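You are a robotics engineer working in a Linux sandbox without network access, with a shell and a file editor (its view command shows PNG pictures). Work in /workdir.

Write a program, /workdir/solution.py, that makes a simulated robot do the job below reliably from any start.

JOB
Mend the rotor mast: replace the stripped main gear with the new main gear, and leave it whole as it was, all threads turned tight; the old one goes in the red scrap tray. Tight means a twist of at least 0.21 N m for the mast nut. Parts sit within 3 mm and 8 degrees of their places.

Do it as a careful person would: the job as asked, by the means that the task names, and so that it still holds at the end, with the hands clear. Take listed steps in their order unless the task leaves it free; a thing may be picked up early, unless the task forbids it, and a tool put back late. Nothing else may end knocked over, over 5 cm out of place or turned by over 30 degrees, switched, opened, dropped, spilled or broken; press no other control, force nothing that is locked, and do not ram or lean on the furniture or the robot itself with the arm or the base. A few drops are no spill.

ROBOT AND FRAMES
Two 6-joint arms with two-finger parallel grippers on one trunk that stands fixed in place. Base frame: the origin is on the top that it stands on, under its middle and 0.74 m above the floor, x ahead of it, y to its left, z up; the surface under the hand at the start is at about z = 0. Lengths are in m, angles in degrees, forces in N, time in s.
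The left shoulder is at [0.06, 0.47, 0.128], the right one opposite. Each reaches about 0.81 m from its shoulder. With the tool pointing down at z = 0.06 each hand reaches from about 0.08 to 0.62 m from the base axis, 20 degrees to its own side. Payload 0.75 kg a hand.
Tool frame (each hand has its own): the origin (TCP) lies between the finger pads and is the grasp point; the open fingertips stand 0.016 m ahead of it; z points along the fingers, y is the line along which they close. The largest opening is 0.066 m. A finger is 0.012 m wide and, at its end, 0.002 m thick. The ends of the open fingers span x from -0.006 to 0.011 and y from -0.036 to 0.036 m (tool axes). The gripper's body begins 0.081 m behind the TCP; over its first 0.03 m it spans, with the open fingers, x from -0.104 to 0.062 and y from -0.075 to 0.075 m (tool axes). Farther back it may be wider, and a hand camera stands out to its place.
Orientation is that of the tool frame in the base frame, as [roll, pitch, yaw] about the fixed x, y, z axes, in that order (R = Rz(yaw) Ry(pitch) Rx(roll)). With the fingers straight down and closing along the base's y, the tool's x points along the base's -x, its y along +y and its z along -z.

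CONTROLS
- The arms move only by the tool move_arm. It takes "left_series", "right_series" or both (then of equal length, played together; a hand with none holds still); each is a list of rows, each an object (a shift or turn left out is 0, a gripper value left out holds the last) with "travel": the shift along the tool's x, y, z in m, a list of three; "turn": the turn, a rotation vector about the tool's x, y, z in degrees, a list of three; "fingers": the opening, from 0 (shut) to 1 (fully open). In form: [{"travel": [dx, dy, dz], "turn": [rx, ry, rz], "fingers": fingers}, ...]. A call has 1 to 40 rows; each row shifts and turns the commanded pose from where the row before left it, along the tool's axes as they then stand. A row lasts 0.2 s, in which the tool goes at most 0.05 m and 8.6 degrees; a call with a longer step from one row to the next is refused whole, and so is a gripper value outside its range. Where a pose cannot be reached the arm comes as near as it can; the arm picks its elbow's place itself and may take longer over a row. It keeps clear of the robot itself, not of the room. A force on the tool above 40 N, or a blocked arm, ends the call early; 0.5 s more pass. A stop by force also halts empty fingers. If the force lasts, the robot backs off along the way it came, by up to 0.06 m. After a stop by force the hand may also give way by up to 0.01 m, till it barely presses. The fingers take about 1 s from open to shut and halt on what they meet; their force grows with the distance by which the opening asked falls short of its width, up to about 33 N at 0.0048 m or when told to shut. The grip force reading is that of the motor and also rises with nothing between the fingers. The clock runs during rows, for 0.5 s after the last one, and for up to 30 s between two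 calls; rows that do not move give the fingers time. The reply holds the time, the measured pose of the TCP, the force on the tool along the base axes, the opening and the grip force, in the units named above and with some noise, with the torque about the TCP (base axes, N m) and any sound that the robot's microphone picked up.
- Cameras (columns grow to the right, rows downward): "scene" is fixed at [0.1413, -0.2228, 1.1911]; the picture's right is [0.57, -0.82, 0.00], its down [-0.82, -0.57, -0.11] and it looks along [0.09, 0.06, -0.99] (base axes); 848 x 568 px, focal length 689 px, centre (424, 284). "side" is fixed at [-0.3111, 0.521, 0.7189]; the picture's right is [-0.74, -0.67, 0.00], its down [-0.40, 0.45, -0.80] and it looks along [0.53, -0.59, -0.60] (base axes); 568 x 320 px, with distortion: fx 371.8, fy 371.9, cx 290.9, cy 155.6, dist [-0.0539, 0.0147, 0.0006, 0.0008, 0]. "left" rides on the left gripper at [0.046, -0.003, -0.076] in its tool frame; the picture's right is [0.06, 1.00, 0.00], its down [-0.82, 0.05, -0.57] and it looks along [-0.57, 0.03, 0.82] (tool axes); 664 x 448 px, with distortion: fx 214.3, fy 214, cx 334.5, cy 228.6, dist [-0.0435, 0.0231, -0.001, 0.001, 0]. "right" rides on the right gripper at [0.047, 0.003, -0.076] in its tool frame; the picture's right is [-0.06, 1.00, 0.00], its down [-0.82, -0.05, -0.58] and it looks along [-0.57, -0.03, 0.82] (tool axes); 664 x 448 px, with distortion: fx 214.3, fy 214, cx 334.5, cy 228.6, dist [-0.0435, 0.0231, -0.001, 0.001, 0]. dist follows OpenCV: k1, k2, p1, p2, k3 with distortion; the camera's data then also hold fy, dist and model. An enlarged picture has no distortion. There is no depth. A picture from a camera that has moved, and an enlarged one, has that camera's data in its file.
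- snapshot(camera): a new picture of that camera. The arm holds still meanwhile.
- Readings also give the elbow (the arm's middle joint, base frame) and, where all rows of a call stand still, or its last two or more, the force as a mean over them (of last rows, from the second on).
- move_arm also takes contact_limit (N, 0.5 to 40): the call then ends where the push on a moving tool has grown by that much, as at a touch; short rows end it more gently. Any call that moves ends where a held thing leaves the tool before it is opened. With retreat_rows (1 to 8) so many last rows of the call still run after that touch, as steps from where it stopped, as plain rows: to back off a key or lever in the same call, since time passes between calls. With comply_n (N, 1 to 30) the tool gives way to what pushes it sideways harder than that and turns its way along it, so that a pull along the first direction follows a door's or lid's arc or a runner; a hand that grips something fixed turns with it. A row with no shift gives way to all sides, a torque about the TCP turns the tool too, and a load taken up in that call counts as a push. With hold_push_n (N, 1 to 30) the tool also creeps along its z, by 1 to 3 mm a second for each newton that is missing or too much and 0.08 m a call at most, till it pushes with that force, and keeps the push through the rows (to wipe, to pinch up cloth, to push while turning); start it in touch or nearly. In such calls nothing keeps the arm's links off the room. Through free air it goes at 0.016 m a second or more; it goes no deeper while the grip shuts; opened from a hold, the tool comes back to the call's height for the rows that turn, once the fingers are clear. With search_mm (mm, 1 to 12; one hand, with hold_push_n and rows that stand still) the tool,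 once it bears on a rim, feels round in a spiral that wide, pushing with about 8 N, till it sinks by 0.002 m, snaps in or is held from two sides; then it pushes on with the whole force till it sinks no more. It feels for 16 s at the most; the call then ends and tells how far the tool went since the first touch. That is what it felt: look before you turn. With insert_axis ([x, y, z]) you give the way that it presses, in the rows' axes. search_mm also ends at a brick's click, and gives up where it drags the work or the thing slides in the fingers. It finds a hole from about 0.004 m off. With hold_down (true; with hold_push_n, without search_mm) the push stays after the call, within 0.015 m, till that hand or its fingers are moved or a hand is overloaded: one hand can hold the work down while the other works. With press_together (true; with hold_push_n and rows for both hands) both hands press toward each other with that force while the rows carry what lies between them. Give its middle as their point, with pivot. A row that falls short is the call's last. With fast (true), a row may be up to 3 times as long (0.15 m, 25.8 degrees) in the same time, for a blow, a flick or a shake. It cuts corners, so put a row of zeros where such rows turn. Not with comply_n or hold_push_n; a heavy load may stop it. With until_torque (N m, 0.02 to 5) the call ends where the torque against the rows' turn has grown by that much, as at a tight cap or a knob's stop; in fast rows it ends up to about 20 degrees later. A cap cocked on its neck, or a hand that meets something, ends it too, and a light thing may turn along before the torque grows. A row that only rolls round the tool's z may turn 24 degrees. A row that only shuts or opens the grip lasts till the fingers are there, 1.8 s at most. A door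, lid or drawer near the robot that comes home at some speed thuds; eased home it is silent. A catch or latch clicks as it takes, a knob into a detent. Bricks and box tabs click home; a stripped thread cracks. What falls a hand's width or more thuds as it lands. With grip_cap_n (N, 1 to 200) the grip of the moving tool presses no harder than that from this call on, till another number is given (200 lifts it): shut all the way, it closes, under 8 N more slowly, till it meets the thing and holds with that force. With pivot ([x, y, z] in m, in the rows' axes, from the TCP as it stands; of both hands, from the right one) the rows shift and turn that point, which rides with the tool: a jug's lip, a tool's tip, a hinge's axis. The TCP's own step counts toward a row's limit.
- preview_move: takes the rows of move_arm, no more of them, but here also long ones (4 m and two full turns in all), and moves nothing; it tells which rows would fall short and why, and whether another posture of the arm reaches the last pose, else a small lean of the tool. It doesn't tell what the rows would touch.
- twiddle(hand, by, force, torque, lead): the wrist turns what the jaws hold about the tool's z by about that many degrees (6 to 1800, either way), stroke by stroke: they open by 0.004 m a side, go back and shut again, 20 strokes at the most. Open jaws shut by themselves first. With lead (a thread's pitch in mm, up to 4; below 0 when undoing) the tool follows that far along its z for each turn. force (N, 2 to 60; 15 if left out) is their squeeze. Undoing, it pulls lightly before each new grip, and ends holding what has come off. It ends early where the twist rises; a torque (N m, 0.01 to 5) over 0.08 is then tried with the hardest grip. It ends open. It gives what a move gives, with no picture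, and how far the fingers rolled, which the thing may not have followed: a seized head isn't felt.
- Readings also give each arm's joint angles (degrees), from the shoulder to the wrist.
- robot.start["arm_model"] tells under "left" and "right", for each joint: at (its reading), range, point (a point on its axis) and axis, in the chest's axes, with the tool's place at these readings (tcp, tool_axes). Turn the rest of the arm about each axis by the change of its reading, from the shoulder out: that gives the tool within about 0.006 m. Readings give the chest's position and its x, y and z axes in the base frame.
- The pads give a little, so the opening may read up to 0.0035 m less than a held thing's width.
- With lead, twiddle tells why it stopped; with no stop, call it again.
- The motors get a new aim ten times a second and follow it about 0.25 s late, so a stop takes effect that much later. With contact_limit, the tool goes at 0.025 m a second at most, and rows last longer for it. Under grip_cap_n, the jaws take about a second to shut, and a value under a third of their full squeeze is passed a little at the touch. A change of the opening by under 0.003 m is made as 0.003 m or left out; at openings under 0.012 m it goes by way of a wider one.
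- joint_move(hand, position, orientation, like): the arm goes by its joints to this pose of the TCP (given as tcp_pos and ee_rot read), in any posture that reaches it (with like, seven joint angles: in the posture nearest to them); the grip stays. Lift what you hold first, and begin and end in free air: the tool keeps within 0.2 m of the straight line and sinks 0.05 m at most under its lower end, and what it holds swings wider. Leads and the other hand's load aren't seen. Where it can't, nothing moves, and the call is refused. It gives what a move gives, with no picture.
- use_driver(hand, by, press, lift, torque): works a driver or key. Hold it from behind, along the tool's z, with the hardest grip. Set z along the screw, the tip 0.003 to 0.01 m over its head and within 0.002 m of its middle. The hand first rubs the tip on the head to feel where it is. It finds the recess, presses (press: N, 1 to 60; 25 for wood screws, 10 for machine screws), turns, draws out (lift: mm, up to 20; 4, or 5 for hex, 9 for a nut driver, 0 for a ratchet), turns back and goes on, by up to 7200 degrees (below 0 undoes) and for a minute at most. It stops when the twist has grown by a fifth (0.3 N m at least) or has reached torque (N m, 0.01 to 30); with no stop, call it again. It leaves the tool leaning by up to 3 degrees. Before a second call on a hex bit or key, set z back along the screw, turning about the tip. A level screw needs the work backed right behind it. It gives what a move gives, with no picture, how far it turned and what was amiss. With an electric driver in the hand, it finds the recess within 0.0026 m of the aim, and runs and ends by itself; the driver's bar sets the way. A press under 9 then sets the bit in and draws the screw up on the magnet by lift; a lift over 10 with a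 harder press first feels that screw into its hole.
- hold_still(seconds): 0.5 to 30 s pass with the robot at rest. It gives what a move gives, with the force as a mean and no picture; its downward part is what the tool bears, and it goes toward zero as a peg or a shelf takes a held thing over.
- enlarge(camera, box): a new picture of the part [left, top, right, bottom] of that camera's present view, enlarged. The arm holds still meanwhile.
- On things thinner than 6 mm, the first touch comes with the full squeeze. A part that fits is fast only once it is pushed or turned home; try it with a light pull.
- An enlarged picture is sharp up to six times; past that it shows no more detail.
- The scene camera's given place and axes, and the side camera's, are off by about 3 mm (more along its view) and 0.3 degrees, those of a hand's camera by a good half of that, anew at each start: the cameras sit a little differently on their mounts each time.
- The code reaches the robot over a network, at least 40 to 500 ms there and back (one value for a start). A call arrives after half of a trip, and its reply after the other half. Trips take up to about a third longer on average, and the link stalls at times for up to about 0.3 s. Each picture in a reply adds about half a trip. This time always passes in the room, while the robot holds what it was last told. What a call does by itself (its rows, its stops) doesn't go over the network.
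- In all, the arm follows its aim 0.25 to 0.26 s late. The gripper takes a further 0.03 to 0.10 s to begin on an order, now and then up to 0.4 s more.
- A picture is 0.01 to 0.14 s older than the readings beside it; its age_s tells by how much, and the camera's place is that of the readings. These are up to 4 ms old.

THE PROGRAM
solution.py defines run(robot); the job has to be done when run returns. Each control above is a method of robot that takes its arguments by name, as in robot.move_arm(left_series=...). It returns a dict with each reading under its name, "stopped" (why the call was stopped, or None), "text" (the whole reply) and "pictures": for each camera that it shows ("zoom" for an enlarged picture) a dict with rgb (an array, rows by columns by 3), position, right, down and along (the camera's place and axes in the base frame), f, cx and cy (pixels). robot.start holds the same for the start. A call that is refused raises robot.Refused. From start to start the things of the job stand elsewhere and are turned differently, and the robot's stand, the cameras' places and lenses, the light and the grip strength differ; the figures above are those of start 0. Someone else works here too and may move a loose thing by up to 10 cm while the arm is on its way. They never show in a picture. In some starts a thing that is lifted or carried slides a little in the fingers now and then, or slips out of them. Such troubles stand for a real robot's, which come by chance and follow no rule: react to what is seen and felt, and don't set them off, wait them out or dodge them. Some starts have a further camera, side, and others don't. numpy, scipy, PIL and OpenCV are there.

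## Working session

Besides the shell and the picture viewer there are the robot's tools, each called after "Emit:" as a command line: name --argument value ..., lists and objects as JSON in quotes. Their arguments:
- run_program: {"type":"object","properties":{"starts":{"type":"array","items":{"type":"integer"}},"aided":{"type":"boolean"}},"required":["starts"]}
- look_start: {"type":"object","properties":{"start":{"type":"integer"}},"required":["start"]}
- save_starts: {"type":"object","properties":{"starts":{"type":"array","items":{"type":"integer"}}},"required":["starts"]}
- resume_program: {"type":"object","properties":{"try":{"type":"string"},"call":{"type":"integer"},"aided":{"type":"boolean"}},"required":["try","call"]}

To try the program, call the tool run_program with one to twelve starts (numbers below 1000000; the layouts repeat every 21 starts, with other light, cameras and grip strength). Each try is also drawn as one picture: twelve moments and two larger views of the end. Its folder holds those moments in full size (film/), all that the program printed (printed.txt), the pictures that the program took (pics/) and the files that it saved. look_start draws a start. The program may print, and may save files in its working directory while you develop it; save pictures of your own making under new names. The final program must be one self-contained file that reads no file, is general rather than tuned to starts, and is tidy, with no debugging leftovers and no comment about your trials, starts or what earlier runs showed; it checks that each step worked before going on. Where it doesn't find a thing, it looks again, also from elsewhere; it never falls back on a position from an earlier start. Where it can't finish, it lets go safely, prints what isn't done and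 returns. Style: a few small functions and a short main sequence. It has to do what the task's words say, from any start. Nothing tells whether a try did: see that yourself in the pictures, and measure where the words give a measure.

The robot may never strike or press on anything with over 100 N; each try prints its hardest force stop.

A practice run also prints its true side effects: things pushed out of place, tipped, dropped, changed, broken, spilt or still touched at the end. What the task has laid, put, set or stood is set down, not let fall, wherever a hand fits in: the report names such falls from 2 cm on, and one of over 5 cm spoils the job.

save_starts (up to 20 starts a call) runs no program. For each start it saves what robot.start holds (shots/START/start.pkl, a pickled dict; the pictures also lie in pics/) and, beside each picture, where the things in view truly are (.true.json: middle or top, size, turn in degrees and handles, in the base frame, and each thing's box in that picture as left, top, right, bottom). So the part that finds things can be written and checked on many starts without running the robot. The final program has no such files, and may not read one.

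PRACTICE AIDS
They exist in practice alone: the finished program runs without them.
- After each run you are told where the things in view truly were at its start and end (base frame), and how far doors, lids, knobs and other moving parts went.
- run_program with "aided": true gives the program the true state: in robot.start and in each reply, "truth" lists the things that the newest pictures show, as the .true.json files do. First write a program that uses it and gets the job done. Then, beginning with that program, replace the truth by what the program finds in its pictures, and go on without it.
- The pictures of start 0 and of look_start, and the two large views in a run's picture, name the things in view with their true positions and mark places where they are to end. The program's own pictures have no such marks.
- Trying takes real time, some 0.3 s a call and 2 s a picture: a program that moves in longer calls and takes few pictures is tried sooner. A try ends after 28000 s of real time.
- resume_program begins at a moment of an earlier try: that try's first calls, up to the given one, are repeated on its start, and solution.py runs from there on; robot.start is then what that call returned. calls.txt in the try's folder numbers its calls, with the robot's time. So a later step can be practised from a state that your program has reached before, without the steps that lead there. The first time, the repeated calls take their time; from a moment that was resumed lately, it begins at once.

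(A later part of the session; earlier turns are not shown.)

```bash
cd /workdir/dev && cat p4.py
```

```text
# ---------------------------------------------------------------- the bench

BOARD_TOP = 0.010
TRAY_FLOOR = 0.014
MAST_TOP = 0.175
WORK_AREA = (-0.19, -0.45), (0.235, 0.45)  # loose things lie between these corners, even when shifted
CLEAR = 0.225  # a tool at this height passes over the mast with any part
TURNS = 0, 15, -15, 30, -30, 45, -45, 60, -60, 90, -90
ROOM = 0.008  # the gap that the hand and its load keep from other things


def over_board(points):
    return (abs(points[..., :2] - [0.055, 0]) < [0.13, 0.36]).all()


class Thing:
    """period: the turn after which it looks the same; seat: the height of its place on the mast;
    pad: how high on it the fingers take it; width: what the grip then reads;
    aside: the x, y and yaw at which it waits on the board."""

    def __init__(self, name, shape, period, seat=None, pad=0.0, width=0.0, aside=(0, 0, 0)):
        self.name, self.shape, self.period, self.seat, self.pad, self.width = name, shape, period, seat, pad, width
        self.aside = pose(*aside[:2], BOARD_TOP, aside[2])
        outlines = [carry(solid.frame, solid.outline(np.zeros(3))) for solid in shape.solids] or shape.marks
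        columns = [np.vstack([outline[:, 0], outline[:, 0] * [1, 1, 0] - [0, 0, 0.01]]) for outline in outlines]
        self.hulls, self.points = [ConvexHull(column).equations for column in columns], np.vstack(columns)
        self.radius = norm(self.points[:, :2], axis=1).max()
        self.place = None  # while it is held, or not yet found

    def distance(self, points):
        """About how far the points are from the thing, or from what lies beneath it."""
        points = carry(inv(self.place), points)
        points[:, 2] = np.maximum(points[:, 2], 0)
        return min((points @ hull[:, :3].T + hull[:, 3]).max(1).min() for hull in self.hulls)

    def on_mast(self):
        return self.seat is not None and self.place is not None and norm(self.place[:2, 3]) < 0.01

    def seated(self):
        return (self.on_mast() and abs(self.place[2, 3] - self.seat) < 0.004
                and (not self.period or abs(wrap(yaw_of(self.place), self.period)) < 4))

    def settle(self, frame):
        """Expect the thing straight below that pose."""
        x, y, z = frame[:3, 3]
        if np.hypot(x, y) < 0.01:
            self.place = pose(z=min(z, self.seat + 0.007 * (self.shape is NUT)), yaw=yaw_of(frame))
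        else:
            self.place = pose(x, y, BOARD_TOP * over_board(frame[:3, 3]), yaw_of(frame))

    def grasp(self, heading, tilt=0.0):
        """The tool's pose that has the part between the pads."""
        pads = tool_pose(0, 0, max(self.pad, 0.009 + abs(tilt) * 0.00014), heading - yaw_of(self.place), tilt)
        return self.place @ pads @ pose(0 if self.shape is NUT else -0.003, 0, -0.010)


class Bench:
    """The two hands, and what is known of the things on the board."""

    def __init__(self, robot):
        self.robot, self.left, self.right = robot, Hand(robot, 'left'), Hand(robot, 'right')
        self.nut = Thing('mast nut', NUT, 0, 0.167, 0.0095, 0.0304, (0.135, -0.2, 0))
        self.head = Thing('rotor head', HEAD, 180, 0.138, 0.010, 0.0313, (0.13, -0.07, 0))
        self.swashplate = Thing('swashplate', SWASHPLATE, 120, 0.102, 0.0298, 0.0182, (0.04, -0.125, -90))
        self.block = Thing('bearing block', BLOCK, 0, 0.074, 0.018, 0.029, (-0.04, -0.125, -90))
        self.old_gear = Thing('stripped gear', OLD_GEAR, 180, 0.046, 0.021, 0.0313, (0.13, 0.07, 0))
        self.new_gear = Thing('new gear', NEW_GEAR, 180, 0.046, 0.021, 0.0313, (0.07, 0.2, 0))
        self.tray = Thing('scrap tray', TRAY, 90)
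        self.stand = Thing('stand', Shape([Box(-0.0605, 0.0605, -0.0705, 0.0705, 0, 0.024)]) + STAND, 180)
        stack = [self.old_gear, self.block, self.swashplate, self.head, self.nut]
        self.things = stack + [self.new_gear, self.tray, self.stand]
        self.stand.place = pose()
        for part in stack:
            part.place = pose(z=part.seat)

    def landmarks(self, without=None):
        return sum((part.shape.at(pose(z=part.place[2, 3], yaw=yaw_of(part.place)))
                    for part in self.things if part.on_mast() and part is not without), BOARD + STAND)

    def room(self, points, without=None):
        """How far the points keep from all things, up to what is enough."""
        return min([ROOM] + [thing.distance(points) for thing in self.things
                             if thing.place is not None and thing is not without])


# ---------------------------------------------------------------- getting about

def rest(hand):
    """Take the hand up and aside, out of the way of the other hand and of the scene camera."""
    hand.lift(CLEAR)
    side = 1 if hand.side == 'left' else -1
    hand.move(inv(hand.board) @ tool_pose(0.28, side * 0.45, 0.28, 0), 0.02)


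def travel(hand, goal):
    """Go to the goal from above, and over the mast where the way leads past it."""
    start = hand.tool()
    way = np.linspace(start[:2, 3], goal[:2, 3], 20)
    if norm(way[-1] - way[0]) > 0.03 or np.degrees(norm(gap(start, goal)[3:])) > 20:
        height = max(goal[2, 3], CLEAR if norm(way, axis=1).min() < 0.19 else start[2, 3])
        hand.lift(height)
        rise = min(height, hand.ceiling(goal)) - goal[2, 3]
        if rise > 0.01:
            hand.move(pose(z=rise) @ goal, 0.01)
    hand.move(goal, 0.004)


def hover(hand, place, heading):
    """Go to where the hand's camera overlooks a place, leaning the hand if that is far off."""
    for tilt in (0, 16, 32):
        goal = tool_pose(*place[:2, 3], CLEAR if norm(place[:2, 3]) < 0.1 else 0.14, heading, tilt)
        if hand.ceiling(goal) > goal[2, 3]:
            break
    travel(hand, goal)


# ---------------------------------------------------------------- finding things

def spot(views, camera, thing, around, radius, turned=True, screens=()):
    """Seek a thing, perhaps turned, within radius of around and note its place; tells whether it was seen.
    The wider the search, the clearer the match has to be; the gears have faint edges at best."""
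    yaws = np.arange(-thing.period / 2, thing.period / 2, 4) if thing.period and turned else [0]
    turn, lean = 3 if thing.period else 0.01, 4 if thing.radius > 0.05 else 1
    area = np.clip(around[:2, 3] + [[-radius], [radius]], *WORK_AREA)
    rough = search(views[0], camera, thing.shape, around, area, max(0.001, radius / 130), yaws)
    doubt = spread(0.002, [lean, lean, turn])
    if norm(around[:2, 3]) < 0.01 and radius < 0.01:
        rough, doubt = pose(z=around[2, 3], yaw=yaw_of(rough)), spread([0.001, 0.001, 0.004], [0.3, 0.3, turn])
    change, _, support = fit(views, thing.shape, lambda change: inv(camera) @ shifted(rough, change),
                             doubt, screens, starts=16)
    place = shifted(rough, change)
    least = 0.4 if radius < 0.02 else 0.45 if thing.shape in (OLD_GEAR, NEW_GEAR) else 0.55
    if support < least or views[0].colour(thing.shape, inv(camera) @ place) < 0.4:
        return False
    thing.place = place
    return True


def sight(bench, hand, thing, afresh=False):
    """Measure a thing's place, after getting the hand's bearings from the same picture.
    Sought afresh, it may have been shifted and turned."""
    views, landmarks = [hand.snapshot()], bench.landmarks(thing)
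    hand.locate(views, landmarks)
    camera, radius = hand.camera(), 0.006 if thing.on_mast() else 0.12 if afresh else 0.01
    if radius < 0.02:
        views.append(hand.enlarge(views[0], inv(camera) @ thing.place, thing.radius))
    around = pose(*thing.place[:3, 3], yaw_of(thing.place))
    return spot(views, camera, thing, around, radius, afresh, [(landmarks, inv(camera))] + hand.screens())


def overview(bench, thing, yaw=0):
    """Seek a loose thing, likeliest at that yaw, with the scene camera; tells whether it was seen."""
    picture = bench.robot.snapshot(camera='scene')['pictures']['scene']
    return spot([View(picture)], inv(bench.left.board) @ camera_of(picture), thing, pose(z=BOARD_TOP, yaw=yaw), 0.45)


def whereabouts(bench, hand, thing):
    """The places at which to look for a thing, the likeliest first."""
    yaw, side = 0, 1 if hand.side == 'left' else -1
    if thing.place is not None:
        yaw = yaw_of(thing.place)
        yield thing.place
    rest(hand)
    if overview(bench, thing, yaw):
        yield thing.place
    if thing.seat:
        yield pose(z=thing.seat, yaw=yaw)
    for y, x in product((0.13, 0.27, 0.0), (0.11, -0.05)):
        if norm([x, y]) > 0.1:
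            yield pose(x, side * y, BOARD_TOP, yaw)


def find(bench, hand, thing, heading):
    """Look for a thing till it is seen beneath the hand; seen from aside, it is looked at again."""
    def look():
        hover(hand, thing.place, heading)
        return sight(bench, hand, thing, afresh=True)

    last = thing.place
    for place in whereabouts(bench, hand, thing):
        thing.place = place
        if look() and (norm(gap(place, thing.place)[:2]) < 0.03 or look()):
            return
    thing.place = last
    raise Trouble(f'the {thing.name} was not found')


def wide_views(robot, hand):
    """Views of the whole table, each with its camera's pose and by how many degrees that may be off."""
    for name in ('scene', 'side'):
        if name in robot.start['pictures']:
            for picture in (robot.snapshot(camera=name)['pictures'][name], robot.start['pictures'][name]):
                yield View(picture), camera_of(picture), 0.2
    for y in (-0.12, -0.22, 0.0):
        travel(hand, inv(hand.board) @ tool_pose(0.36, y, 0.3, 0))
        yield hand.snapshot(), hand.board @ hand.camera(), 3


def find_board(bench):
    """The board's pose in the base frame: the stripped gear tells where it is, and its edges how it is turned."""
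    for view, camera, lean in wide_views(bench.robot, bench.right):
        gear = search(view, camera, OLD_GEAR, pose(0.35, z=bench.old_gear.seat), [(0, -0.35), (0.7, 0.35)], 0.003, [0])
        area = gear[:2, 3] + [[-0.015], [0.015]]
        rough = search(view, camera, BOARD, pose(*gear[:2, 3]), area, 0.003, range(-180, 180, 2))
        change, _, support = fit([view], BOARD, lambda change: inv(camera) @ shifted(rough, change),
                                 spread(0.005, [lean, lean, 2]), starts=30)
        if support > 0.6:
            board = shifted(rough, change)
            level = pose(yaw=yaw_of(board))
            return pose(*(camera[:3, 3] - carry(level @ inv(board), camera[:3, 3]))[:2]) @ level
    raise Trouble('the board was not found')


def get_bearings(bench, hand, outlooks):
    """Learn how the hand's readings are off, from two good looks at the board."""
    looks = 0
    for least, outlook in product((0.68, 0.6), outlooks):
        travel(hand, tool_pose(*outlook))
        looks += hand.locate([hand.snapshot()], bench.landmarks(), least)
        if looks == 2:
            return
    raise Trouble(f'the {hand.side} camera does not make out the board')


# ---------------------------------------------------------------- handling parts

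def pick(bench, hand, part, heading, tilts=(0,), turns=TURNS):
    """Take up a part that has just been found. Where room is short, the hand turns from its heading,
    opens less, or leans by another than the first tilt. Returns the tilt."""
    def merit(way):
        slack, tilt, turn = way
        room = bench.room(carry(part.grasp(heading + turn, tilt), hand_points(part.width + slack)), part)
        return room - 0.003 * (slack < SLACK) - 0.005 * (tilt != tilts[0])

    ways = list(product((SLACK, SLACK / 2), tilts, turns))
    slack, tilt, turn = ways[0] if part.on_mast() else max(ways, key=merit)
    hand.fingers(part.width + slack)
    travel(hand, pose(z=0.03) @ part.grasp(heading + turn, tilt))
    if not sight(bench, hand, part):
        raise Trouble(f'the {part.name} is not where it was')
    grasp, height = part.grasp(heading + turn, tilt), CLEAR if part.on_mast() else 0.09
    hand.move(pose(z=0.012) @ grasp, 0.002, 0.01)
    hand.move(grasp, 0.0012, 0.005)
    hand.part, hand.hold, part.place = part, inv(grasp) @ part.place, None
    hand.fingers(0)
    hand.lift(height)
    return tilt


def free_place(bench, hand):
    """Where the held part is to wait, or the next place at which it and the opening hand have room."""
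    part, steps = hand.part, np.arange(-0.2, 0.201, 0.01)
    points = np.vstack([part.points, carry(inv(hand.hold), hand_points(part.width + SLACK))])
    for shift in sorted(product(steps, steps), key=norm):
        place = pose(*shift) @ part.aside
        if (over_board(carry(place, part.points)) and hand.ceiling(place @ inv(hand.hold)) > 0.14
                and bench.room(carry(place, points)) > ROOM - 0.002):
            return place
    raise Trouble(f'there is no room for the {part.name}')


def bring(bench, hand, place):
    """Carry the part to the place, and see there how it is held; tells whether that was seen."""
    travel(hand, place @ inv(hand.hold))
    view = hand.snapshot()
    hand.locate([view], bench.landmarks())
    return hand.check_hold(view)


def set_down(bench, hand, place):
    bring(bench, hand, pose(z=0.05) @ place)
    hand.move(pose(z=0.012) @ place @ inv(hand.hold), 0.003, 0.015)
    if hand.lower(place) > 0.008:
        raise Trouble(f'something is in the way of the {hand.part.name}')
    hand.release()
    hand.lift(0.1)


def thread_on(bench, hand, seat):
    """Slide the held part down the mast to its seat. Where it sticks, lift it off and aim anew."""
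    top, taken = pose(z=MAST_TOP - seat[2, 3]) @ seat, hand.hold
    for _ in range(3):
        if bring(bench, hand, pose(z=0.025) @ top):
            if lean_of(inv(taken) @ hand.hold) > 6:
                raise Trouble(f'the {hand.part.name} has tipped between the fingers')
            hand.move(pose(z=0.006) @ top @ inv(hand.hold), 0.001, 0.01)
            if hand.lower(seat) < 0.004:
                return
            hand.lift(CLEAR)
    raise Trouble(f'the {hand.part.name} does not go down the mast')


def check_seat(bench, hand, part, afresh):
    if not (sight(bench, hand, part, afresh) and part.seated()):
        raise Trouble(f'the {part.name} does not sit right')


def grip_nut(bench, wrist):
    """Measure the nut on the mast, and take it with the wrist wound to that angle.
    The fingertips stay well above the head, whose hub is as wide as the nut."""
    hand, nut = bench.right, bench.nut
    hand.fingers(0.046)
    hand.roll(wrist - hand.wrist())
    if not sight(bench, hand, nut):
        raise Trouble('the nut is not on the mast')
    hand.move(tool_pose(*nut.place[:2, 3], nut.place[2, 3] + 0.0215, yaw_of(hand.tool()) + 180), 0.001)
    hand.fingers(0)


def leave_nut(hand):
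    hand.fingers(0.046)
    hand.follow([hand.relaxed()])
    hand.lift(CLEAR)
    hand.roll(-hand.wrist())


def let_go(bench, hand):
    """Get clear of the work with an empty hand."""
    hand.doubt = hand.doubt + FIRST_DOUBT / 25
    hand.follow([hand.relaxed()])
    if not hand.part:
        hand.fingers(0.05)
    hand.lift(CLEAR if norm(hand.tool()[:2, 3]) < 0.1 else 0.1)
    if abs(hand.wrist()) > 120:
        hand.roll(-hand.wrist())
    if hand.part:
        set_down(bench, hand, free_place(bench, hand))


# ---------------------------------------------------------------- the job

GEAR_TILT = 32  # leaning so far, the palm passes the mast while the fingers hold a gear at its foot
TIGHT = 0.33  # N m over the twist of the running nut


def survey(bench):
    for hand in (bench.left, bench.right):
        rest(hand)
        hand.calibrate()
    bench.left.board = bench.right.board = find_board(bench)
    for thing in (bench.new_gear, bench.tray):
        overview(bench, thing)
    get_bearings(bench, bench.right, [(0.05, -0.1, 0.25, 90), (0, -0.02, 0.24, 90), (-0.03, -0.05, 0.25, 45)])
    if bench.tray.place is None:
        find(bench, bench.right, bench.tray, 60)


def unscrew(bench):
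    hand, nut, heights = bench.right, bench.nut, []
    hover(hand, nut.place, 90)
    while len(heights) < 7 or heights[-2] < nut.seat + 0.0053:
        if len(heights) > 12:
            raise Trouble('the nut does not come loose')
        grip_nut(bench, 165)
        heights.append(nut.place[2, 3])
        hand.roll(-330)
    leave_nut(hand)


def take(bench, part):
    """Find one of the parts that sit above the gear, and take it with the right hand."""
    find(bench, bench.right, part, 60)
    turns = TURNS[:3] if part is bench.head else TURNS
    if pick(bench, bench.right, part, 90 + np.clip(yaw_of(part.place), -90, 90), (0, 16, 32, -16), turns):
        raise Trouble(f'the {part.name} was hemmed in, and has to be taken anew with the hand upright')


def take_off(bench, part):
    take(bench, part)
    set_down(bench, bench.right, free_place(bench, bench.right))


def scrap(bench):
    hand, gear, tray = bench.right, bench.old_gear, bench.tray
    find(bench, hand, tray, 62)
    find(bench, hand, gear, 62)
    pick(bench, hand, gear, 62, [GEAR_TILT * gear.on_mast()])
    set_down(bench, hand, pose(*tray.place[:2, 3], TRAY_FLOOR, yaw_of(hand.tool() @ hand.hold)))
    gear.place[2, 3] = TRAY_FLOOR
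    for thing in (tray, gear):
        find(bench, hand, thing, 62)
    if abs((inv(tray.place) @ gear.place)[:2, 3]).max() > 0.02 or lean_of(gear.place) > 6:
        raise Trouble('the stripped gear does not lie in the tray')
    rest(hand)


def fit_gear(bench):
    hand, gear = bench.left, bench.new_gear
    get_bearings(bench, hand, [(0.05, 0.3, 0.22, -90), (0, 0.12, 0.22, -70), (0, 0.2, 0.23, -45)])
    find(bench, hand, gear, -69)
    if not gear.on_mast():
        gear.place = gear.place @ pose(yaw=wrap(yaw_of(gear.place), 180) - yaw_of(gear.place))
        pick(bench, hand, gear, -60 + yaw_of(gear.place) / 2)
        set_down(bench, hand, free_place(bench, hand))
        for z in (0.22, 0.14):
            travel(hand, tool_pose(0, 0, z, -69, GEAR_TILT))
            hand.locate([hand.snapshot()], bench.landmarks())
        find(bench, hand, gear, -69)
    if not gear.seated():
        pick(bench, hand, gear, -69 + wrap(yaw_of(gear.place), 180), [GEAR_TILT], [0])
        thread_on(bench, hand, pose(z=gear.seat))
        hand.release()
        hand.lift(hand.tool()[2, 3] + 0.03)
        check_seat(bench, hand, gear, afresh=False)
    rest(hand)


def refit(bench, part):
    hand = bench.right
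    take(bench, part)
    thread_on(bench, hand, pose(z=part.seat))
    hand.release()
    hand.lift(CLEAR)
    check_seat(bench, hand, part, afresh=True)


def start_nut(bench):
    hand = bench.right
    take(bench, bench.nut)
    travel(hand, tool_pose(0, 0, CLEAR, 90))
    hand.roll(-165 - hand.wrist())
    thread_on(bench, hand, pose(z=MAST_TOP - 0.001, yaw=yaw_of(hand.tool() @ hand.hold)))
    hand.roll(330, 12, until_torque=0.15)
    hand.release()


def wring(hand, twist):
    """Turn the held nut on in small steps; tells whether it bore that twist."""
    for _ in range(int(min(80, 165 - hand.wrist()) / 4)):
        hand.roll(4)
        if hand.twist > twist:
            return True
    return False


def tighten(bench):
    hand, nut, running = bench.right, bench.nut, []
    for _ in range(14):
        grip_nut(bench, -165)
        hand.glide(pose(z=-0.002) @ hand.tool(), free=False)
        if hand.roll(330, 12, until_torque=0.1):
            running.append(hand.twist)
        elif wring(hand, np.median(running or 0.05) + TIGHT):
            break
    else:
        raise Trouble('the nut does not come tight')
    leave_nut(hand)
    check_seat(bench, hand, nut, afresh=True)


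def look_over(bench):
    find(bench, bench.right, bench.head, 60)
    rest(bench.right)


STEPS = [
    ('find the work', survey),
    ('unscrew the nut', unscrew),
    ('take off the nut', lambda bench: take_off(bench, bench.nut)),
    ('take off the head', lambda bench: take_off(bench, bench.head)),
    ('take off the swashplate', lambda bench: take_off(bench, bench.swashplate)),
    ('take off the block', lambda bench: take_off(bench, bench.block)),
    ('scrap the old gear', scrap),
    ('fit the new gear', fit_gear),
    ('refit the block', lambda bench: refit(bench, bench.block)),
    ('refit the swashplate', lambda bench: refit(bench, bench.swashplate)),
    ('refit the head', lambda bench: refit(bench, bench.head)),
    ('start the nut', start_nut),
    ('tighten the nut', tighten),
    ('see that the head is straight', look_over),
]
HEAD_ANEW = STEPS[1:3] + STEPS[-4:]  # the nut comes off, and head and nut go on again


def succeeds(bench, action, *arguments):
    try:
        action(bench, *arguments)
    except (Trouble, bench.robot.Refused) as trouble:
        print(trouble)
        return False
    return True


def persist(bench, step):
    """Try a step a few times, getting clear of the work after each failure; tells whether it was done."""
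    for _ in range(6):
        if succeeds(bench, step):
            return True
        for hand in (bench.left, bench.right):
            any(succeeds(bench, let_go, hand) for _ in range(3))
    return False


def work_through(bench, steps):
    """Take the steps in their order; tells whether all were done, and else prints which were not."""
    for index, (_, step) in enumerate(steps):
        if not persist(bench, step):
            print('not done:', ', '.join(name for name, _ in steps[index:]))
            return False
    return True


def run(robot):
    bench = Bench(robot)
    for steps in (STEPS, HEAD_ANEW, HEAD_ANEW):
        if not work_through(bench, steps) or bench.head.seated():
            return
        print('the rotor head has turned under the nut')
    print('not done: set the head straight')
```

```bash
cd /workdir/dev && cat p1.py
```

```text
"""Replace the stripped main gear of the rotor mast by the new one.

All places are in the board's frame: its origin lies on the table under the middle of the stand's nest,
y runs along the board away from the tray, and z is up. The hands read their own pose only roughly, so
each picture first tells where the hand is over the board, and then where the thing in question is.
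"""
from copy import copy
from itertools import cycle, product

import cv2
import numpy as np
from numpy.linalg import inv, norm
from scipy.spatial import ConvexHull
from scipy.spatial.transform import Rotation


class Trouble(Exception):
    """A step did not come out as it should."""


# ---------------------------------------------------------------- poses

def pose(x=0.0, y=0.0, z=0.0, yaw=0.0, pitch=0.0, roll=0.0):
    """A rigid transform, with its angles in degrees."""
    result = np.eye(4)
    for turn in np.diag(np.radians([roll, pitch, yaw])):
        result[:3, :3] = cv2.Rodrigues(turn)[0] @ result[:3, :3]
    result[:3, 3] = x, y, z
    return result


def shifted(start, change):
    """The pose shifted by change[:3] and turned about its own origin by change[3:] (radians)."""
    result = start.copy()
    result[:3, :3] = cv2.Rodrigues(np.asarray(change[3:], float))[0] @ start[:3, :3]
    result[:3, 3] += change[:3]
    return result


def gap(start, end):
    """The change that takes one pose to the other."""
    turn = Rotation.from_matrix(end[:3, :3] @ start[:3, :3].T).as_rotvec()
    return np.r_[end[:3, 3] - start[:3, 3], turn]


def carry(frame, points):
    return points @ frame[:3, :3].T + frame[:3, 3]


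def yaw_of(frame):
    return np.degrees(np.arctan2(frame[1, 0], frame[0, 0]))


def lean_of(frame):
    return np.degrees(np.arccos(np.clip(frame[2, 2], -1, 1)))


def wrap(angle, period=360):
    return (angle + period / 2) % period - period / 2


def spread(shift, turn):
    """The covariance of a pose that is unsure by so many metres and degrees."""
    return np.diag(np.r_[np.broadcast_to(shift, 3), np.radians(np.broadcast_to(turn, 3))] ** 2)


# ---------------------------------------------------------------- shapes
# An edge is an array of pairs: a point on it, and a second point just beside it along the edge.

def line(start, end, spacing=0.002):
    start, way = np.array(start, float), np.subtract(end, start)
    count = max(2, int(norm(way) / spacing))
    points = start + np.outer((np.arange(count) + 0.5) / count, way)
    return np.stack([points, points + 1e-4 * way / norm(way)], 1)


def ring(radius, z, x=0.0, y=0.0):
    count = int(np.clip(radius * 3000, 16, 64))
    angle = np.linspace(0, 2 * np.pi, count, endpoint=False)[:, None] + [0, 1e-4 / radius]
    return np.stack([x + radius * np.cos(angle), y + radius * np.sin(angle), z + 0 * angle], 2)


def rectangle(x0, x1, y0, y1, z, spacing=0.003):
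    corners = [(x0, y0, z), (x1, y0, z), (x1, y1, z), (x0, y1, z)]
    return np.vstack([line(corners[k - 1], corners[k], spacing) for k in range(4)])


class Box:
    """A solid that shows its top edges and hides what is behind it."""

    def __init__(self, x0, x1, y0, y1, z0, z1, frame=np.eye(4)):
        self.low, self.high, self.frame = np.array([x0, y0, z0]), np.array([x1, y1, z1]), frame

    def outline(self, eye):
        return rectangle(self.low[0], self.high[0], self.low[1], self.high[1], self.high[2])

    def passage(self, eye, rays):
        """Where each ray enters and leaves, as shares of its length."""
        ends = (np.array([self.low + 3e-4, self.high - 3e-4])[:, None] - eye) / rays
        return ends.min(0).max(1), ends.max(0).min(1)


class Cylinder(Box):
    def __init__(self, radius, z0, z1, frame=np.eye(4)):
        super().__init__(-radius, radius, -radius, radius, z0 + 5e-4, z1 - 5e-4, frame)  # less the chamfers
        self.radius = radius

    def outline(self, eye):
        z0, z1, distance = self.low[2], self.high[2], norm(eye[:2])
        edges = [ring(self.radius, z0), ring(self.radius, z1)]
        if distance > 1.2 * self.radius:
            for angle in np.arctan2(eye[1], eye[0]) + np.arccos(self.radius / distance) * np.array([-1, 1]):
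                x, y = self.radius * np.cos(angle), self.radius * np.sin(angle)
                edges.append(line((x, y, z0), (x, y, z1)))
        return np.vstack(edges)

    def passage(self, eye, rays):
        enter, leave = super().passage(eye, rays)
        a, b = (rays[:, :2] ** 2).sum(1), rays[:, :2] @ eye[:2]
        root = np.sqrt(np.maximum(b * b - a * (eye[:2] @ eye[:2] - (self.radius - 3e-4) ** 2), 0))
        return np.maximum(enter, (-b - root) / a), np.minimum(leave, (-b + root) / a)


class Shape:
    """Solids, the lines drawn on them, and spots that have the colour which tint() scores.
    A close-up is a finer shape that stands in for this one at short range."""

    def __init__(self, solids=(), marks=(), tint=None, spots=None, close_up=None):
        self.solids, self.marks = list(solids), list(marks)
        self.tint, self.spots, self.close_up = tint, spots, close_up

    def __add__(self, other):
        return Shape(self.solids + other.solids, self.marks + other.marks)

    def at(self, frame):
        solids = [copy(solid) for solid in self.solids]
        for solid in solids:
            solid.frame = frame @ solid.frame
        return Shape(solids, [carry(frame, mark) for mark in self.marks])

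    def edges(self, eye):
        """The edges that face an eye at that place."""
        if self.close_up and norm(eye) < 0.17:
            return self.close_up.edges(eye)
        edges = np.vstack(self.marks + [carry(solid.frame, solid.outline(carry(inv(solid.frame), eye)))
                                        for solid in self.solids])
        return edges[~self.hides(eye, edges[:, 0])]

    def hides(self, eye, points):
        hidden = np.zeros(len(points), bool)
        for solid in self.solids:
            back = inv(solid.frame)
            origin = carry(back, eye)
            enter, leave = solid.passage(origin, carry(back, points) - origin + 1e-9)
            hidden |= np.maximum(enter, 0) < np.minimum(leave, 1)
        return hidden


# ---------------------------------------------------------------- pictures

def sample(image, pixels):
    pixels = np.clip(pixels, -9, 9999).astype(np.float32)
    return cv2.remap(image, pixels, None, cv2.INTER_LINEAR, borderMode=cv2.BORDER_REPLICATE)


class View:
    """A picture, less what lies within the given outlines (points in the camera's frame)."""

    def __init__(self, picture, outlines=()):
        self.lens = picture
        self.image = cv2.GaussianBlur(picture['rgb'].astype(np.float32), (0, 0), 0.8)
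        self.clear = np.pad(np.ones_like(self.image[3:-3, 3:-3, 0]), 3)
        for outline in outlines:
            cv2.fillPoly(self.clear, [np.rint(self.project(outline)).astype(np.int32)], 0)

    def project(self, points):
        lens, depth = self.lens, np.maximum(points[..., 2], 1e-3)
        x, y = points[..., 0] / depth, points[..., 1] / depth
        if 'dist' in lens:
            k1, k2, p1, p2, k3 = lens['dist']
            r = x * x + y * y
            gain = 1 + k1 * r + k2 * r ** 2 + k3 * r ** 3
            x, y = (x * gain + 2 * p1 * x * y + p2 * (r + 2 * x * x),
                    y * gain + 2 * p2 * x * y + p1 * (r + 2 * y * y))
        return np.stack([lens['cx'] + lens['f'] * x, lens['cy'] + lens.get('fy', lens['f']) * y], -1) - 0.5

    def shows(self, points, screens=()):
        """Which of the points (camera frame) are in the picture and not behind one of the screens."""
        seen = (points[:, 2] > 0.02) & (sample(self.clear, self.project(points[None]))[0] > 0.9)
        for shape, frame in screens:
            back = inv(frame)
            seen &= ~shape.hides(back[:3, 3], carry(back, points))
        return seen

    def colour(self, shape, frame):
        """How well the picture has the colour of the shape, which is at that pose in the camera's frame."""
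        spots = carry(frame, shape.spots)
        tints = shape.tint(sample(self.image, self.project(spots[None]))[0])[self.shows(spots)]
        return tints.sum() / max(len(tints), 1)

    def match(self, edges, reach):
        """For each edge point: the normal, how far along it the picture has an edge, and how clearly."""
        pixels = self.project(edges)
        along = pixels[:, 1] - pixels[:, 0]
        along /= norm(along, axis=1, keepdims=True) + 1e-12
        normal = along[:, ::-1] * [-1, 1]
        steps = np.arange(-reach - 2, reach + 2.1, 0.5)
        across = pixels[:, :1] + steps[:, None] * normal[:, None]
        profile = sum(sample(self.image, across + side * along[:, None]) for side in (-1.5, 0, 1.5)) / 3
        slope = 2 * norm(np.gradient(profile, axis=1), axis=2)
        before, here, after = slope[:, :-2], slope[:, 1:-1], slope[:, 2:]
        steps = steps[1:-1]
        peak = (here >= before) & (here > after) & (here > 4) & (abs(steps) <= reach)
        merit = peak * np.sqrt(np.minimum(here, 40)) * np.exp(-(steps / reach) ** 2)
        best = np.arange(len(edges)), merit.argmax(1)
        fine = (before - after)[best] / np.minimum((before - 2 * here + after)[best], -1e-6) / 4
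        return normal, steps[best[1]] + fine * peak[best], peak[best] * np.minimum(here[best] / 12, 1)


def camera_of(picture):
    """The camera's pose in the base frame, as the picture gives it."""
    result = pose(*picture['position'])
    result[:3, :3] = Rotation.from_matrix(np.c_[picture['right'], picture['down'], picture['along']]).as_matrix()
    return result


def refine(views, shape, seen, doubt, screens, guess, reaches):
    """Adjust guess till the shape, at seen(guess) in the camera's frame, lies on the pictures' edges.

    doubt is the covariance of guess about zero. Returns the new guess, its covariance, and the share of
    the shape's edges that the pictures bear out.
    """
    known = inv(doubt)
    for reach in reaches:
        frame = seen(guess)
        edges = shape.edges(inv(frame)[:3, 3])
        shown = [(view, edges[view.shows(carry(frame, edges[:, 0]), screens)]) for view in views]
        shown = [(view, edges) for view, edges in shown if len(edges) > 8]
        if not shown:
            return guess, doubt, 0.0
        for _ in range(2):
            frame, nudged = seen(guess), [seen(guess + 1e-5 * unit) for unit in np.eye(len(guess))]
            rows = []
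            for view, edges in shown:
                normal, offset, clarity = view.match(carry(frame, edges), reach)
                pixels = view.project(np.array([carry(other, edges[:, 0]) for other in [frame] + nudged]))
                rows.append(np.c_[((pixels[1:] - pixels[0]) * normal).sum(2).T / 1e-5, offset, clarity])
            rows = np.vstack(rows)
            slopes, offset, clarity = rows[:, :-2], rows[:, -2], rows[:, -1]
            step = np.zeros(len(guess))
            for scale in reach / np.array([2, 3, 4, 4]):
                weight = clarity / (1 + ((offset - slopes @ step) / scale) ** 2) ** 2 / max(scale, 1.5) ** 2
                sureness = slopes.T @ (slopes * weight[:, None]) + known
                step = np.linalg.solve(sureness, slopes.T @ (weight * offset) - known @ guess)
            guess = guess + step
    return guess, inv(sureness), np.mean(clarity * np.exp(-((offset - slopes @ step) / 1.3) ** 2))


def fit(views, shape, seen, doubt, screens=(), starts=6):
    """The best of many refinements, which begin at guesses that are scattered as the doubt says: about zero at
    first, and then about the best so far. Further views then sharpen the best ones and settle their distance."""
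    def ranked(results):
        return sorted(results, key=lambda result: -result[2])

    def attempt(guess, reaches, views=views):
        return refine(views, shape, seen, doubt, screens, guess, reaches)

    steps = np.random.default_rng(0).multivariate_normal(np.zeros(len(doubt)), doubt, starts)
    steps[0], results = 0, []
    for index, (step, reaches) in enumerate(zip(steps, cycle([(5, 3), (10, 5, 3), (20, 10, 5, 3)]))):
        guess = step if index <= starts / 2 else results[0][0] + 0.4 * step
        results = ranked(results + [attempt(guess, reaches, views[:1])])
    if len(views) == 1:
        return attempt(results[0][0], [2.5])
    results = ranked(attempt(result[0], (reach, 4, 2.5)) for result, reach in zip(results, (4, 9, 6)))
    best = results[0][0] * [1, 1, 1, 0, 0, 1]
    away = np.array([norm(seen(best + 1e-4 * unit)[:3, 3]) - norm(seen(best)[:3, 3]) for unit in np.eye(6)]) / 1e-4
    return ranked(results + [attempt(best + way * away, (9, 4, 2.5)) for way in np.linspace(-0.006, 0.009, 6)])[0]


def search(view, camera, shape, around, area, cell, yaws):
    """The upright pose at which the shape suits the view best: between the area's two corners, at the height
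    of around, and turned from it by one of the yaws."""
    edges = shape.edges(carry(inv(around), camera[:3, 3]))
    edges = edges[abs(edges[:, 1, 2] - edges[:, 0, 2]) < 1e-6]
    margin, spans = int(norm(edges[:, 0, :2], axis=1).max() / cell) + 2, np.rint(np.ptp(area, 0) / cell).astype(int) + 1
    steps = [low + np.arange(-margin, span + margin) * cell for low, span in zip(area[0], spans)]
    grid = np.stack(np.meshgrid(*steps, around[2, 3], indexing='ij'), -1)[:, :, 0]
    tints, grains = {}, {}
    for level in set(np.r_[edges[:, 0, 2], shape.spots[:, 2]].round(5)):
        pixels = view.project(carry(inv(camera), grid + [0, 0, level]))
        top, clear = cv2.GaussianBlur(sample(view.image, pixels), (0, 0), 0.7), sample(view.clear, pixels)
        grain = ((np.gradient(top, axis=1) - 1j * np.gradient(top, axis=0)) ** 2).sum(2)
        tints[level], grains[level] = clear * shape.tint(top), clear * grain / (abs(grain) + 60)

    def layers(maps, points):
        for (i, j), z in zip(np.rint(points[:, :2] / cell).astype(int) + margin, points[:, 2].round(5)):
            yield maps[z][i:i + spans[0], j:j + spans[1]]

    best = -1.0, around
    for yaw in yaw_of(around) + np.array(yaws):
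        turned = carry(pose(yaw=yaw), edges)
        along = (turned[:, 1] - turned[:, 0]) @ [1e4, -1e4j, 0]
        lines = sum(layer * way ** 2 for layer, way in zip(layers(grains, turned[:, 0]), along)).real
        colour = sum(layers(tints, carry(pose(yaw=yaw), shape.spots)))
        score = lines / len(edges) * colour / len(shape.spots)
        i, j = np.unravel_index(score.argmax(), score.shape)
        if score[i, j] > best[0]:
            best = score[i, j], pose(*grid[i + margin, j + margin], yaw)
    return best[1]
```

```bash
cd /workdir/dev && cat p2.py p3.py
```

```text
# ---------------------------------------------------------------- what the things look like

def hue(weights, least, width=0.08):
    """Scores pixels from 0 to 1 by how far a mix of their colour shares exceeds least."""
    return lambda rgb: np.clip((rgb @ weights / (rgb.max(-1) + 10) - least) / width, 0, 1)


def dark(rgb):
    return np.clip((120 - rgb.max(-1)) / 40, 0, 1)


def pale(rgb):
    return np.clip((rgb.min(-1) / (rgb.max(-1) + 10) - 0.65) / 0.1, 0, 1)


def gear_shape(tint):
    hub, bore, rim = Cylinder(0.016, 0.0097, 0.0286), ring(0.0054, 0.028), ring(0.0481, 0.0106)
    holes, sinks = ([ring(radius, 0.010, y=y) for y in (-0.028, 0.028)] for radius in (0.0035, 0.0044))
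    spokes = [carry(pose(yaw=yaw), line((0.018, y, 0.011), (0.046, y, 0.011), 0.003))
              for yaw, y in product(range(0, 360, 60), (-0.0015, 0.0015))]
    close_up = Shape([hub], [bore, rim, ring(0.0546, 0.010)[::2]] + sinks + spokes)
    return Shape([hub, Cylinder(0.0546, 0, 0.010)], [bore, rim[::2]] + holes, tint, ring(0.04, 0.010)[::4, 0], close_up)


def head_shape():
    solids = [Cylinder(0.016, 0, 0.029)]
    for yaw in (0, 180):
        solids += [Cylinder(0.010, 0.0205, 0.0505, pose(z=0.0145, yaw=yaw, roll=90)),
                   Box(-0.0094, 0.0094, 0.050, 0.0764, 0.004, 0.0228, pose(yaw=yaw))]
    return Shape(solids, [], dark, line((0, -0.06, 0.023), (0, 0.06, 0.023), 0.008)[:, 0])


def swashplate_shape():
    links = [pose(z=0.006, yaw=yaw) for yaw in (-60, 60, 180)]
    balls = [Cylinder(0.003, -0.0006, 0.0006, link @ pose(0.036)) for link in links]
    rods = [carry(link, line((0.027, y, 0), (0.033, y, 0), 0.0008)) for link in links for y in (-0.0016, 0.0016)]
    return Shape([Cylinder(0.0258, 0, 0.012), Cylinder(0.018, 0.012, 0.020), Cylinder(0.0095, 0.020, 0.036)] + balls,
                 rods, hue([-1, 0, 1], 0.4), ring(0.022, 0.012)[::4, 0])


def board_shape():
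    cleats = [Box(0.0512, 0.0605, -0.048, 0.048, 0.010, 0.019, pose(yaw=yaw)) for yaw in (0, 180)]
    cleats += [Box(-0.04, 0.04, 0.0612, 0.0705, 0.010, 0.019, pose(yaw=yaw)) for yaw in (0, 180)]
    spots = np.vstack([line((0.13, -0.33, 0.010), (0.13, 0.33, 0.010), 0.04),
                       line((-0.03, 0.10, 0.010), (-0.03, 0.33, 0.010), 0.04)])[:, 0]
    return Shape(cleats, [rectangle(-0.069, 0.179, -0.354, 0.354, 0.0102, 0.006)], hue([-1, 0, 1], -0.4, 0.7), spots)


def stand_shape():
    pins = [Cylinder(0.0029, 0.036, 0.046, pose(y=y)) for y in (-0.028, 0.028)]
    return Shape([Cylinder(0.0328, 0.0325, 0.0365), Cylinder(0.005, 0.036, 0.155), Cylinder(0.004, 0.155, 0.165)]
                 + pins).at(pose(z=0.010))


def fingers_shape(width):
    marks = []
    for side in (-1, 1):
        y = side * (width / 2 - 0.0002)
        marks += [line((-0.0013, y, 0.016), (0.0083, y, 0.016), 0.0012),
                  line((-0.0013, y, 0.016), (-0.005, y, -0.019)),
                  line((0.0083, y + side * 0.0027, 0.016), (0.0155, y + side * 0.0117, -0.014))]
    return Shape([], marks)


def finger_outlines(width):
    """What each finger hides from the hand's camera, in the tool's frame."""
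    outline = np.array([(-0.002, -0.0005, 0.017), (0.0095, -0.0005, 0.017), (0.0095, 0.004, 0.017),
                        (0.017, 0.013, -0.014), (0.021, 0.046, -0.03), (0.024, 0.07, -0.05),
                        (-0.02, 0.07, -0.07), (-0.017, -0.0005, -0.07)]) + [0, width / 2, 0]
    return outline, outline * [1, -1, 1]


def hand_points(width):
    """Points on the fingers and the palm, in the tool's frame."""
    profile = [(z, np.interp(z, [-0.081, -0.04, -0.014, 0.016], [0.045, 0.035, 0.013, 0.003]))
               for z in np.linspace(-0.08, 0.016, 25)]
    fingers = [(x, side * (width / 2 + share * thickness), z)
               for x, side, share, (z, thickness) in product((-0.006, 0.012), (-1, 1), (0, 1), profile)]
    palm = product(np.linspace(-0.104, 0.062, 22), np.linspace(-0.075, 0.075, 20), (-0.081, -0.13))
    return np.array(fingers + list(palm))


RED = hue([1, -1.5, 0.5], 0.15)
YELLOW = hue([0, 1, -1], 0.1)
BOARD = board_shape()
STAND = stand_shape()
TRAY = Shape([], [rectangle(-0.075, 0.075, -0.075, 0.075, 0.025, 0.005)], RED,
             rectangle(-0.064, 0.064, -0.064, 0.064, 0.004, 0.025)[:, 0])
NUT = Shape([Cylinder(0.016, 0, 0.014)], [ring(0.0044, 0.014)], YELLOW, ring(0.011, 0.014)[::3, 0])
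HEAD = head_shape()
SWASHPLATE = swashplate_shape()
BLOCK = Shape([Cylinder(0.0148, 0, 0.028)], [ring(0.0105, 0.028), ring(0.0062, 0.028)], RED,
              ring(0.0127, 0.028)[::3, 0])
OLD_GEAR = gear_shape(YELLOW)
NEW_GEAR = gear_shape(pale)


# ---------------------------------------------------------------- the arms

JOINTS = [0, 1, 3, 4, 5, 6]
SLACK = 0.02  # the fingers open so much wider than a part
FIRST_DOUBT = np.diag(np.r_[np.radians([1.0, 1.0, 1.0, 2.5, 2.0, 3.0]), 0.008, 0.006, 0.004] ** 2)


def tool_pose(x, y, z, heading, tilt=0.0):
    """The fingers point down and lean by tilt toward heading, where the camera looks too."""
    return pose(x, y, z, heading, 180 - tilt)


class Arm:
    """Moves a tool to true poses in the board's frame, through the play and the false readings of the joints."""

    def __init__(self, robot, side):
        self.robot, self.side, self.model = robot, side, robot.start['arm_model'][side]
        self.note(robot.start)
        self.command = self.felt
        self.board = pose()
        self.faults = np.zeros(9)  # by how much the six joint readings and the board's place are off
        self.doubt = FIRST_DOUBT

    def note(self, reply):
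        self.felt = pose(*reply[self.side + '_tcp_pos'], *reply[self.side + '_ee_rot'][::-1])
        self.angles = np.radians(reply[self.side + '_joint angles'])[JOINTS]
        self.width, self.twist = reply[self.side + '_width'], -self.felt[:3, 2] @ reply[self.side + '_moment']
        self.chest = pose(*reply['chest position'])

    def kinematics(self, angles):
        """The tool's pose at these joint angles, and how each of the nine faults moves it there."""
        frame, lines = self.chest, []
        for joint, angle in zip(JOINTS, angles):
            axis, point = np.array(self.model['axis'][joint]), np.array(self.model['point'][joint])
            lines.append((frame[:3, :3] @ axis, carry(frame, point)))
            turn = axis * (angle - np.radians(self.model['at'][joint]))
            frame = frame @ shifted(pose(*point), np.r_[0, 0, 0, turn]) @ pose(*-point)
        tool = pose(*self.model['tcp'])
        tool[:3, :3] = np.transpose(self.model['tool_axes'])
        tool = frame @ tool
        effects = [np.r_[np.cross(axis, tool[:3, 3] - point), axis] for axis, point in lines]
        return tool, np.c_[np.transpose(effects), np.eye(6, 3)]

    def posture(self, felt, angles):
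        """The joint angles near the given ones that read as this pose, and the effects of the faults there."""
        for _ in range(4):
            tool, effects = self.kinematics(angles)
            angles = angles + np.linalg.lstsq(effects[:, :6], gap(tool, felt), rcond=1e-3)[0]
        return angles, effects

    def tool(self, change=0.0):
        """Where the tool truly is."""
        return inv(self.board) @ shifted(self.felt, self.posture(self.felt, self.angles)[1] @ self.faults + change)

    @staticmethod
    def lead(effects, ways=0.0):
        """How far the command has to lie beyond the tool, against the arm's sag and against the friction of
        joints that are heading these ways. Both grow at the shoulder as the arm stretches."""
        lever = abs(effects[2, 1])
        play, sag = np.array([0.2, 0.55 + lever, 0.42, 0.18, 0.18, 0.18]), np.array([0, 0.75 - 3.2 * lever, 0, 0, 0, 0])
        return effects[:, :6] @ np.radians(ways * play + sag)

    def relaxed(self):
        """The command under which the tool stays where it is and presses on nothing."""
        return shifted(self.felt, self.lead(self.posture(self.felt, self.angles)[1]))

    def send(self, rows, **options):
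        """Play the rows; tells whether they ran to their end."""
        for first in range(0, len(rows), 40):
            reply = self.robot.move_arm(**{self.side + '_series': rows[first:first + 40]}, **options)
            self.note(reply)
            if reply['stopped']:
                self.command = self.felt
                return False
        return True

    def follow(self, aims):
        rows = []
        for aim in aims:
            start, change = self.command, gap(self.command, aim)
            count = int(max(norm(change[:3]) / 0.048, np.degrees(norm(change[3:])) / 8.4)) + 1
            for share in np.arange(1, count + 1) / count:
                before, self.command = self.command, shifted(start, share * change)
                step = gap(pose(), inv(before) @ self.command)
                rows.append({'travel': step[:3].tolist(), 'turn': np.degrees(step[3:]).tolist()})
        return self.send(rows)

    def glide(self, goal, pace=0.03, free=True):
        """One straight move. A free one ends relaxed, and its miss corrects the idea of the command."""
        start = self.tool()
        change = gap(start, goal)
        count = int(max(norm(change[:3]) / pace, np.degrees(norm(change[3:])) / 6)) + 1
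        angles, effects = self.posture(self.felt, self.angles)
        aims, ways = [], np.zeros(6)
        for share in np.arange(1, count + 1) / count:
            before = angles
            for _ in range(2):
                felt = shifted(self.board @ shifted(start, share * change), -effects @ self.faults)
                angles, effects = self.posture(felt, angles)
            ways += (np.sign(angles - before) - ways) * np.minimum(abs(angles - before) / np.radians(0.1), 1)
            aims.append(shifted(felt, self.lead(effects, ways)))
        if not self.follow(aims + aims[-1:] + [aims[-1], shifted(felt, self.lead(effects))] * free):
            return False
        if free:
            excess = np.linalg.lstsq(effects[:, :6], gap(felt, self.felt), rcond=1e-3)[0]
            self.command = shifted(self.command, effects[:, :6] @ np.clip(0.35 * excess, -0.005, 0.005))
        return True

    def move(self, goal, within, pace=0.03):
        """Go through free air, till the tool is within that distance sideways and twice that in height."""
        for attempt in range(5):
            arrived = self.glide(goal, pace)
            miss = gap(goal, self.tool())
            if not arrived or attempt > 0 and norm(miss[:3]) > within + 0.007:
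                raise Trouble(f'the {self.side} arm does not get to its goal')
            if max(norm(miss[:2]), abs(miss[2]) / 2, norm(miss[3:]) * 0.06) < within:
                return

    def ceiling(self, goal):
        """The greatest height to which the arm can raise the tool over this pose."""
        shoulder, elbow, wrist = np.array(self.model['point'])[[1, 3, 5]]
        span = norm(elbow - shoulder) + norm(wrist - elbow) - 0.008
        way = carry(inv(self.chest) @ self.board @ goal, np.array([0, 0, -norm(self.model['tcp'] - wrist)])) - shoulder
        return goal[2, 3] - way[2] + np.sqrt(max(span ** 2 - way[:2] @ way[:2], 0))

    def lift(self, height):
        """Rise straight up to that height."""
        start = self.tool()
        rise = min(height, self.ceiling(start)) - start[2, 3]
        if rise > 0.003:
            for level in np.linspace(0, rise, int(rise / 0.06) + 2)[1:]:
                if not self.glide(pose(z=level) @ start, 0.01, free=False):
                    raise Trouble(f'the {self.side} hand is caught')

    def roll(self, angle, step=23.0, **options):
        """Turn the wrist alone; a positive angle drives a nut down."""
        count = int(abs(angle) / step) + 1
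        self.command = self.command @ pose(yaw=angle)
        return self.send([{'turn': [0, 0, angle / count]}] * count, **options)

    def wrist(self):
        """How far the wrist is wound, in the sense of roll()."""
        return np.degrees(self.angles[5]) * np.sign(np.dot(self.model['axis'][6], self.model['tool_axes'][2]))

    def fingers(self, width):
        self.send([{'fingers': min(width / 0.066, 1.0)}])


class Hand(Arm):
    """An arm with its camera, and the part that it holds."""

    def __init__(self, robot, side):
        super().__init__(robot, side)
        self.eye = None  # the camera's pose in the tool's frame
        self.part = self.hold = None  # the held part, and its pose in the tool's frame

    def send(self, rows, **options):
        finished = super().send(rows, **options)
        if self.part and abs(self.width - self.part.width) > 0.005:
            raise Trouble(f'the {self.release().name} is not between the fingers')
        return finished

    def view(self, picture):
        return View(picture, [carry(inv(self.eye), outline) for outline in finger_outlines(self.width)])

    def snapshot(self):
        return self.view(self.robot.snapshot(camera=self.side)['pictures'][self.side])

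    def enlarge(self, view, frame, radius):
        """An enlarged view of a thing of that radius, which is at that pose in the camera's frame."""
        size, point = np.array(view.clear.shape[::-1]), carry(frame, np.array([0, 0, 0.01]))
        half = size * np.clip(view.lens['f'] * min(radius + 0.022, 0.07) / norm(point) / size[1], 1 / 12, 1 / 3)
        middle = np.clip(view.project(point), half, size - half)
        box = [int(value) for value in np.r_[middle - half, middle + half]]
        return self.view(self.robot.enlarge(camera=self.side, box=box)['pictures']['zoom'])

    def calibrate(self):
        """Learn from the sight of the fingers where the camera sits."""
        self.fingers(0.045)
        picture = self.robot.snapshot(camera=self.side)['pictures'][self.side]
        self.eye = inv(self.felt) @ camera_of(picture)
        close = self.enlarge(View(picture), inv(self.eye) @ pose(z=-0.01), 0.018)
        change, _, support = fit([View(picture), View(close.lens)], fingers_shape(self.width),
                                 lambda change: inv(shifted(self.eye, change)), spread(0.003, 0.05), starts=10)
        if support > 0.5:
            self.eye = shifted(self.eye, change)

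    def screens(self):
        return [(self.part.shape, inv(self.eye) @ self.hold)] if self.part else []

    def locate(self, views, landmarks, least=0.35):
        """Correct the idea of where the tool is by the sight of known things; tells whether they were seen."""
        effects = self.posture(self.felt, self.angles)[1]
        tool = self.board @ self.tool()
        doubt = self.doubt + np.diag(np.r_[np.radians([0.07] * 3 + [0.15] * 3), [0.0003] * 3] ** 2)
        before = effects @ doubt @ effects.T
        starts = int(np.clip(np.degrees(np.trace(before[3:, 3:]) ** 0.5) * 14, 3, 60))
        change, after, support = fit(
            views, landmarks, lambda change: inv(shifted(tool, change) @ self.eye) @ self.board,
            before, self.screens(), starts)
        if support > least:
            gain = doubt @ effects.T @ inv(before)
            self.faults, self.doubt = self.faults + gain @ change, doubt - gain @ (before - after) @ gain.T
        return support > least

    def camera(self):
        return self.tool() @ self.eye

    def check_hold(self, view):
        """Measure how the part sits between the fingers; tells whether it was seen."""
        part = self.part
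        close = self.enlarge(view, inv(self.eye) @ self.hold, part.radius)
        on_axis = np.kron(spread(0.004, 5)[2:4, 2:4], np.outer(self.hold[:3, 2], self.hold[:3, 2]))
        change, _, support = fit([view, close], part.shape, lambda change: inv(self.eye) @ shifted(self.hold, change),
                                 spread([0.0025, 0.001, 0.0025], [1, 5, 1]) + on_axis, starts=40)
        if support > 0.35:
            self.hold = shifted(self.hold, change)
        return support > 0.35

    def lower(self, place):
        """Lower the held part straight to the place till it bears on something; returns how far above it is then."""
        goal = place @ inv(self.hold)
        start = self.tool()[2, 3] - goal[2, 3]
        levels = np.linspace(start - 0.014, 0.006, int(start / 0.025) + 1) if start > 0.022 else []
        for level in [*levels, -0.006]:
            going = self.glide(pose(z=level) @ goal, 0.004 if level < 0 else 0.007, free=False)
            height = self.tool()[2, 3] - goal[2, 3]
            if not going or height - level > 0.006:
                break
        return height

    def release(self):
        """Open the fingers, and note where the part comes to lie."""
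        part, self.part = self.part, None
        part.settle(self.tool() @ self.hold)
        self.follow([self.relaxed()])
        self.fingers(part.width + SLACK)
        return part
```

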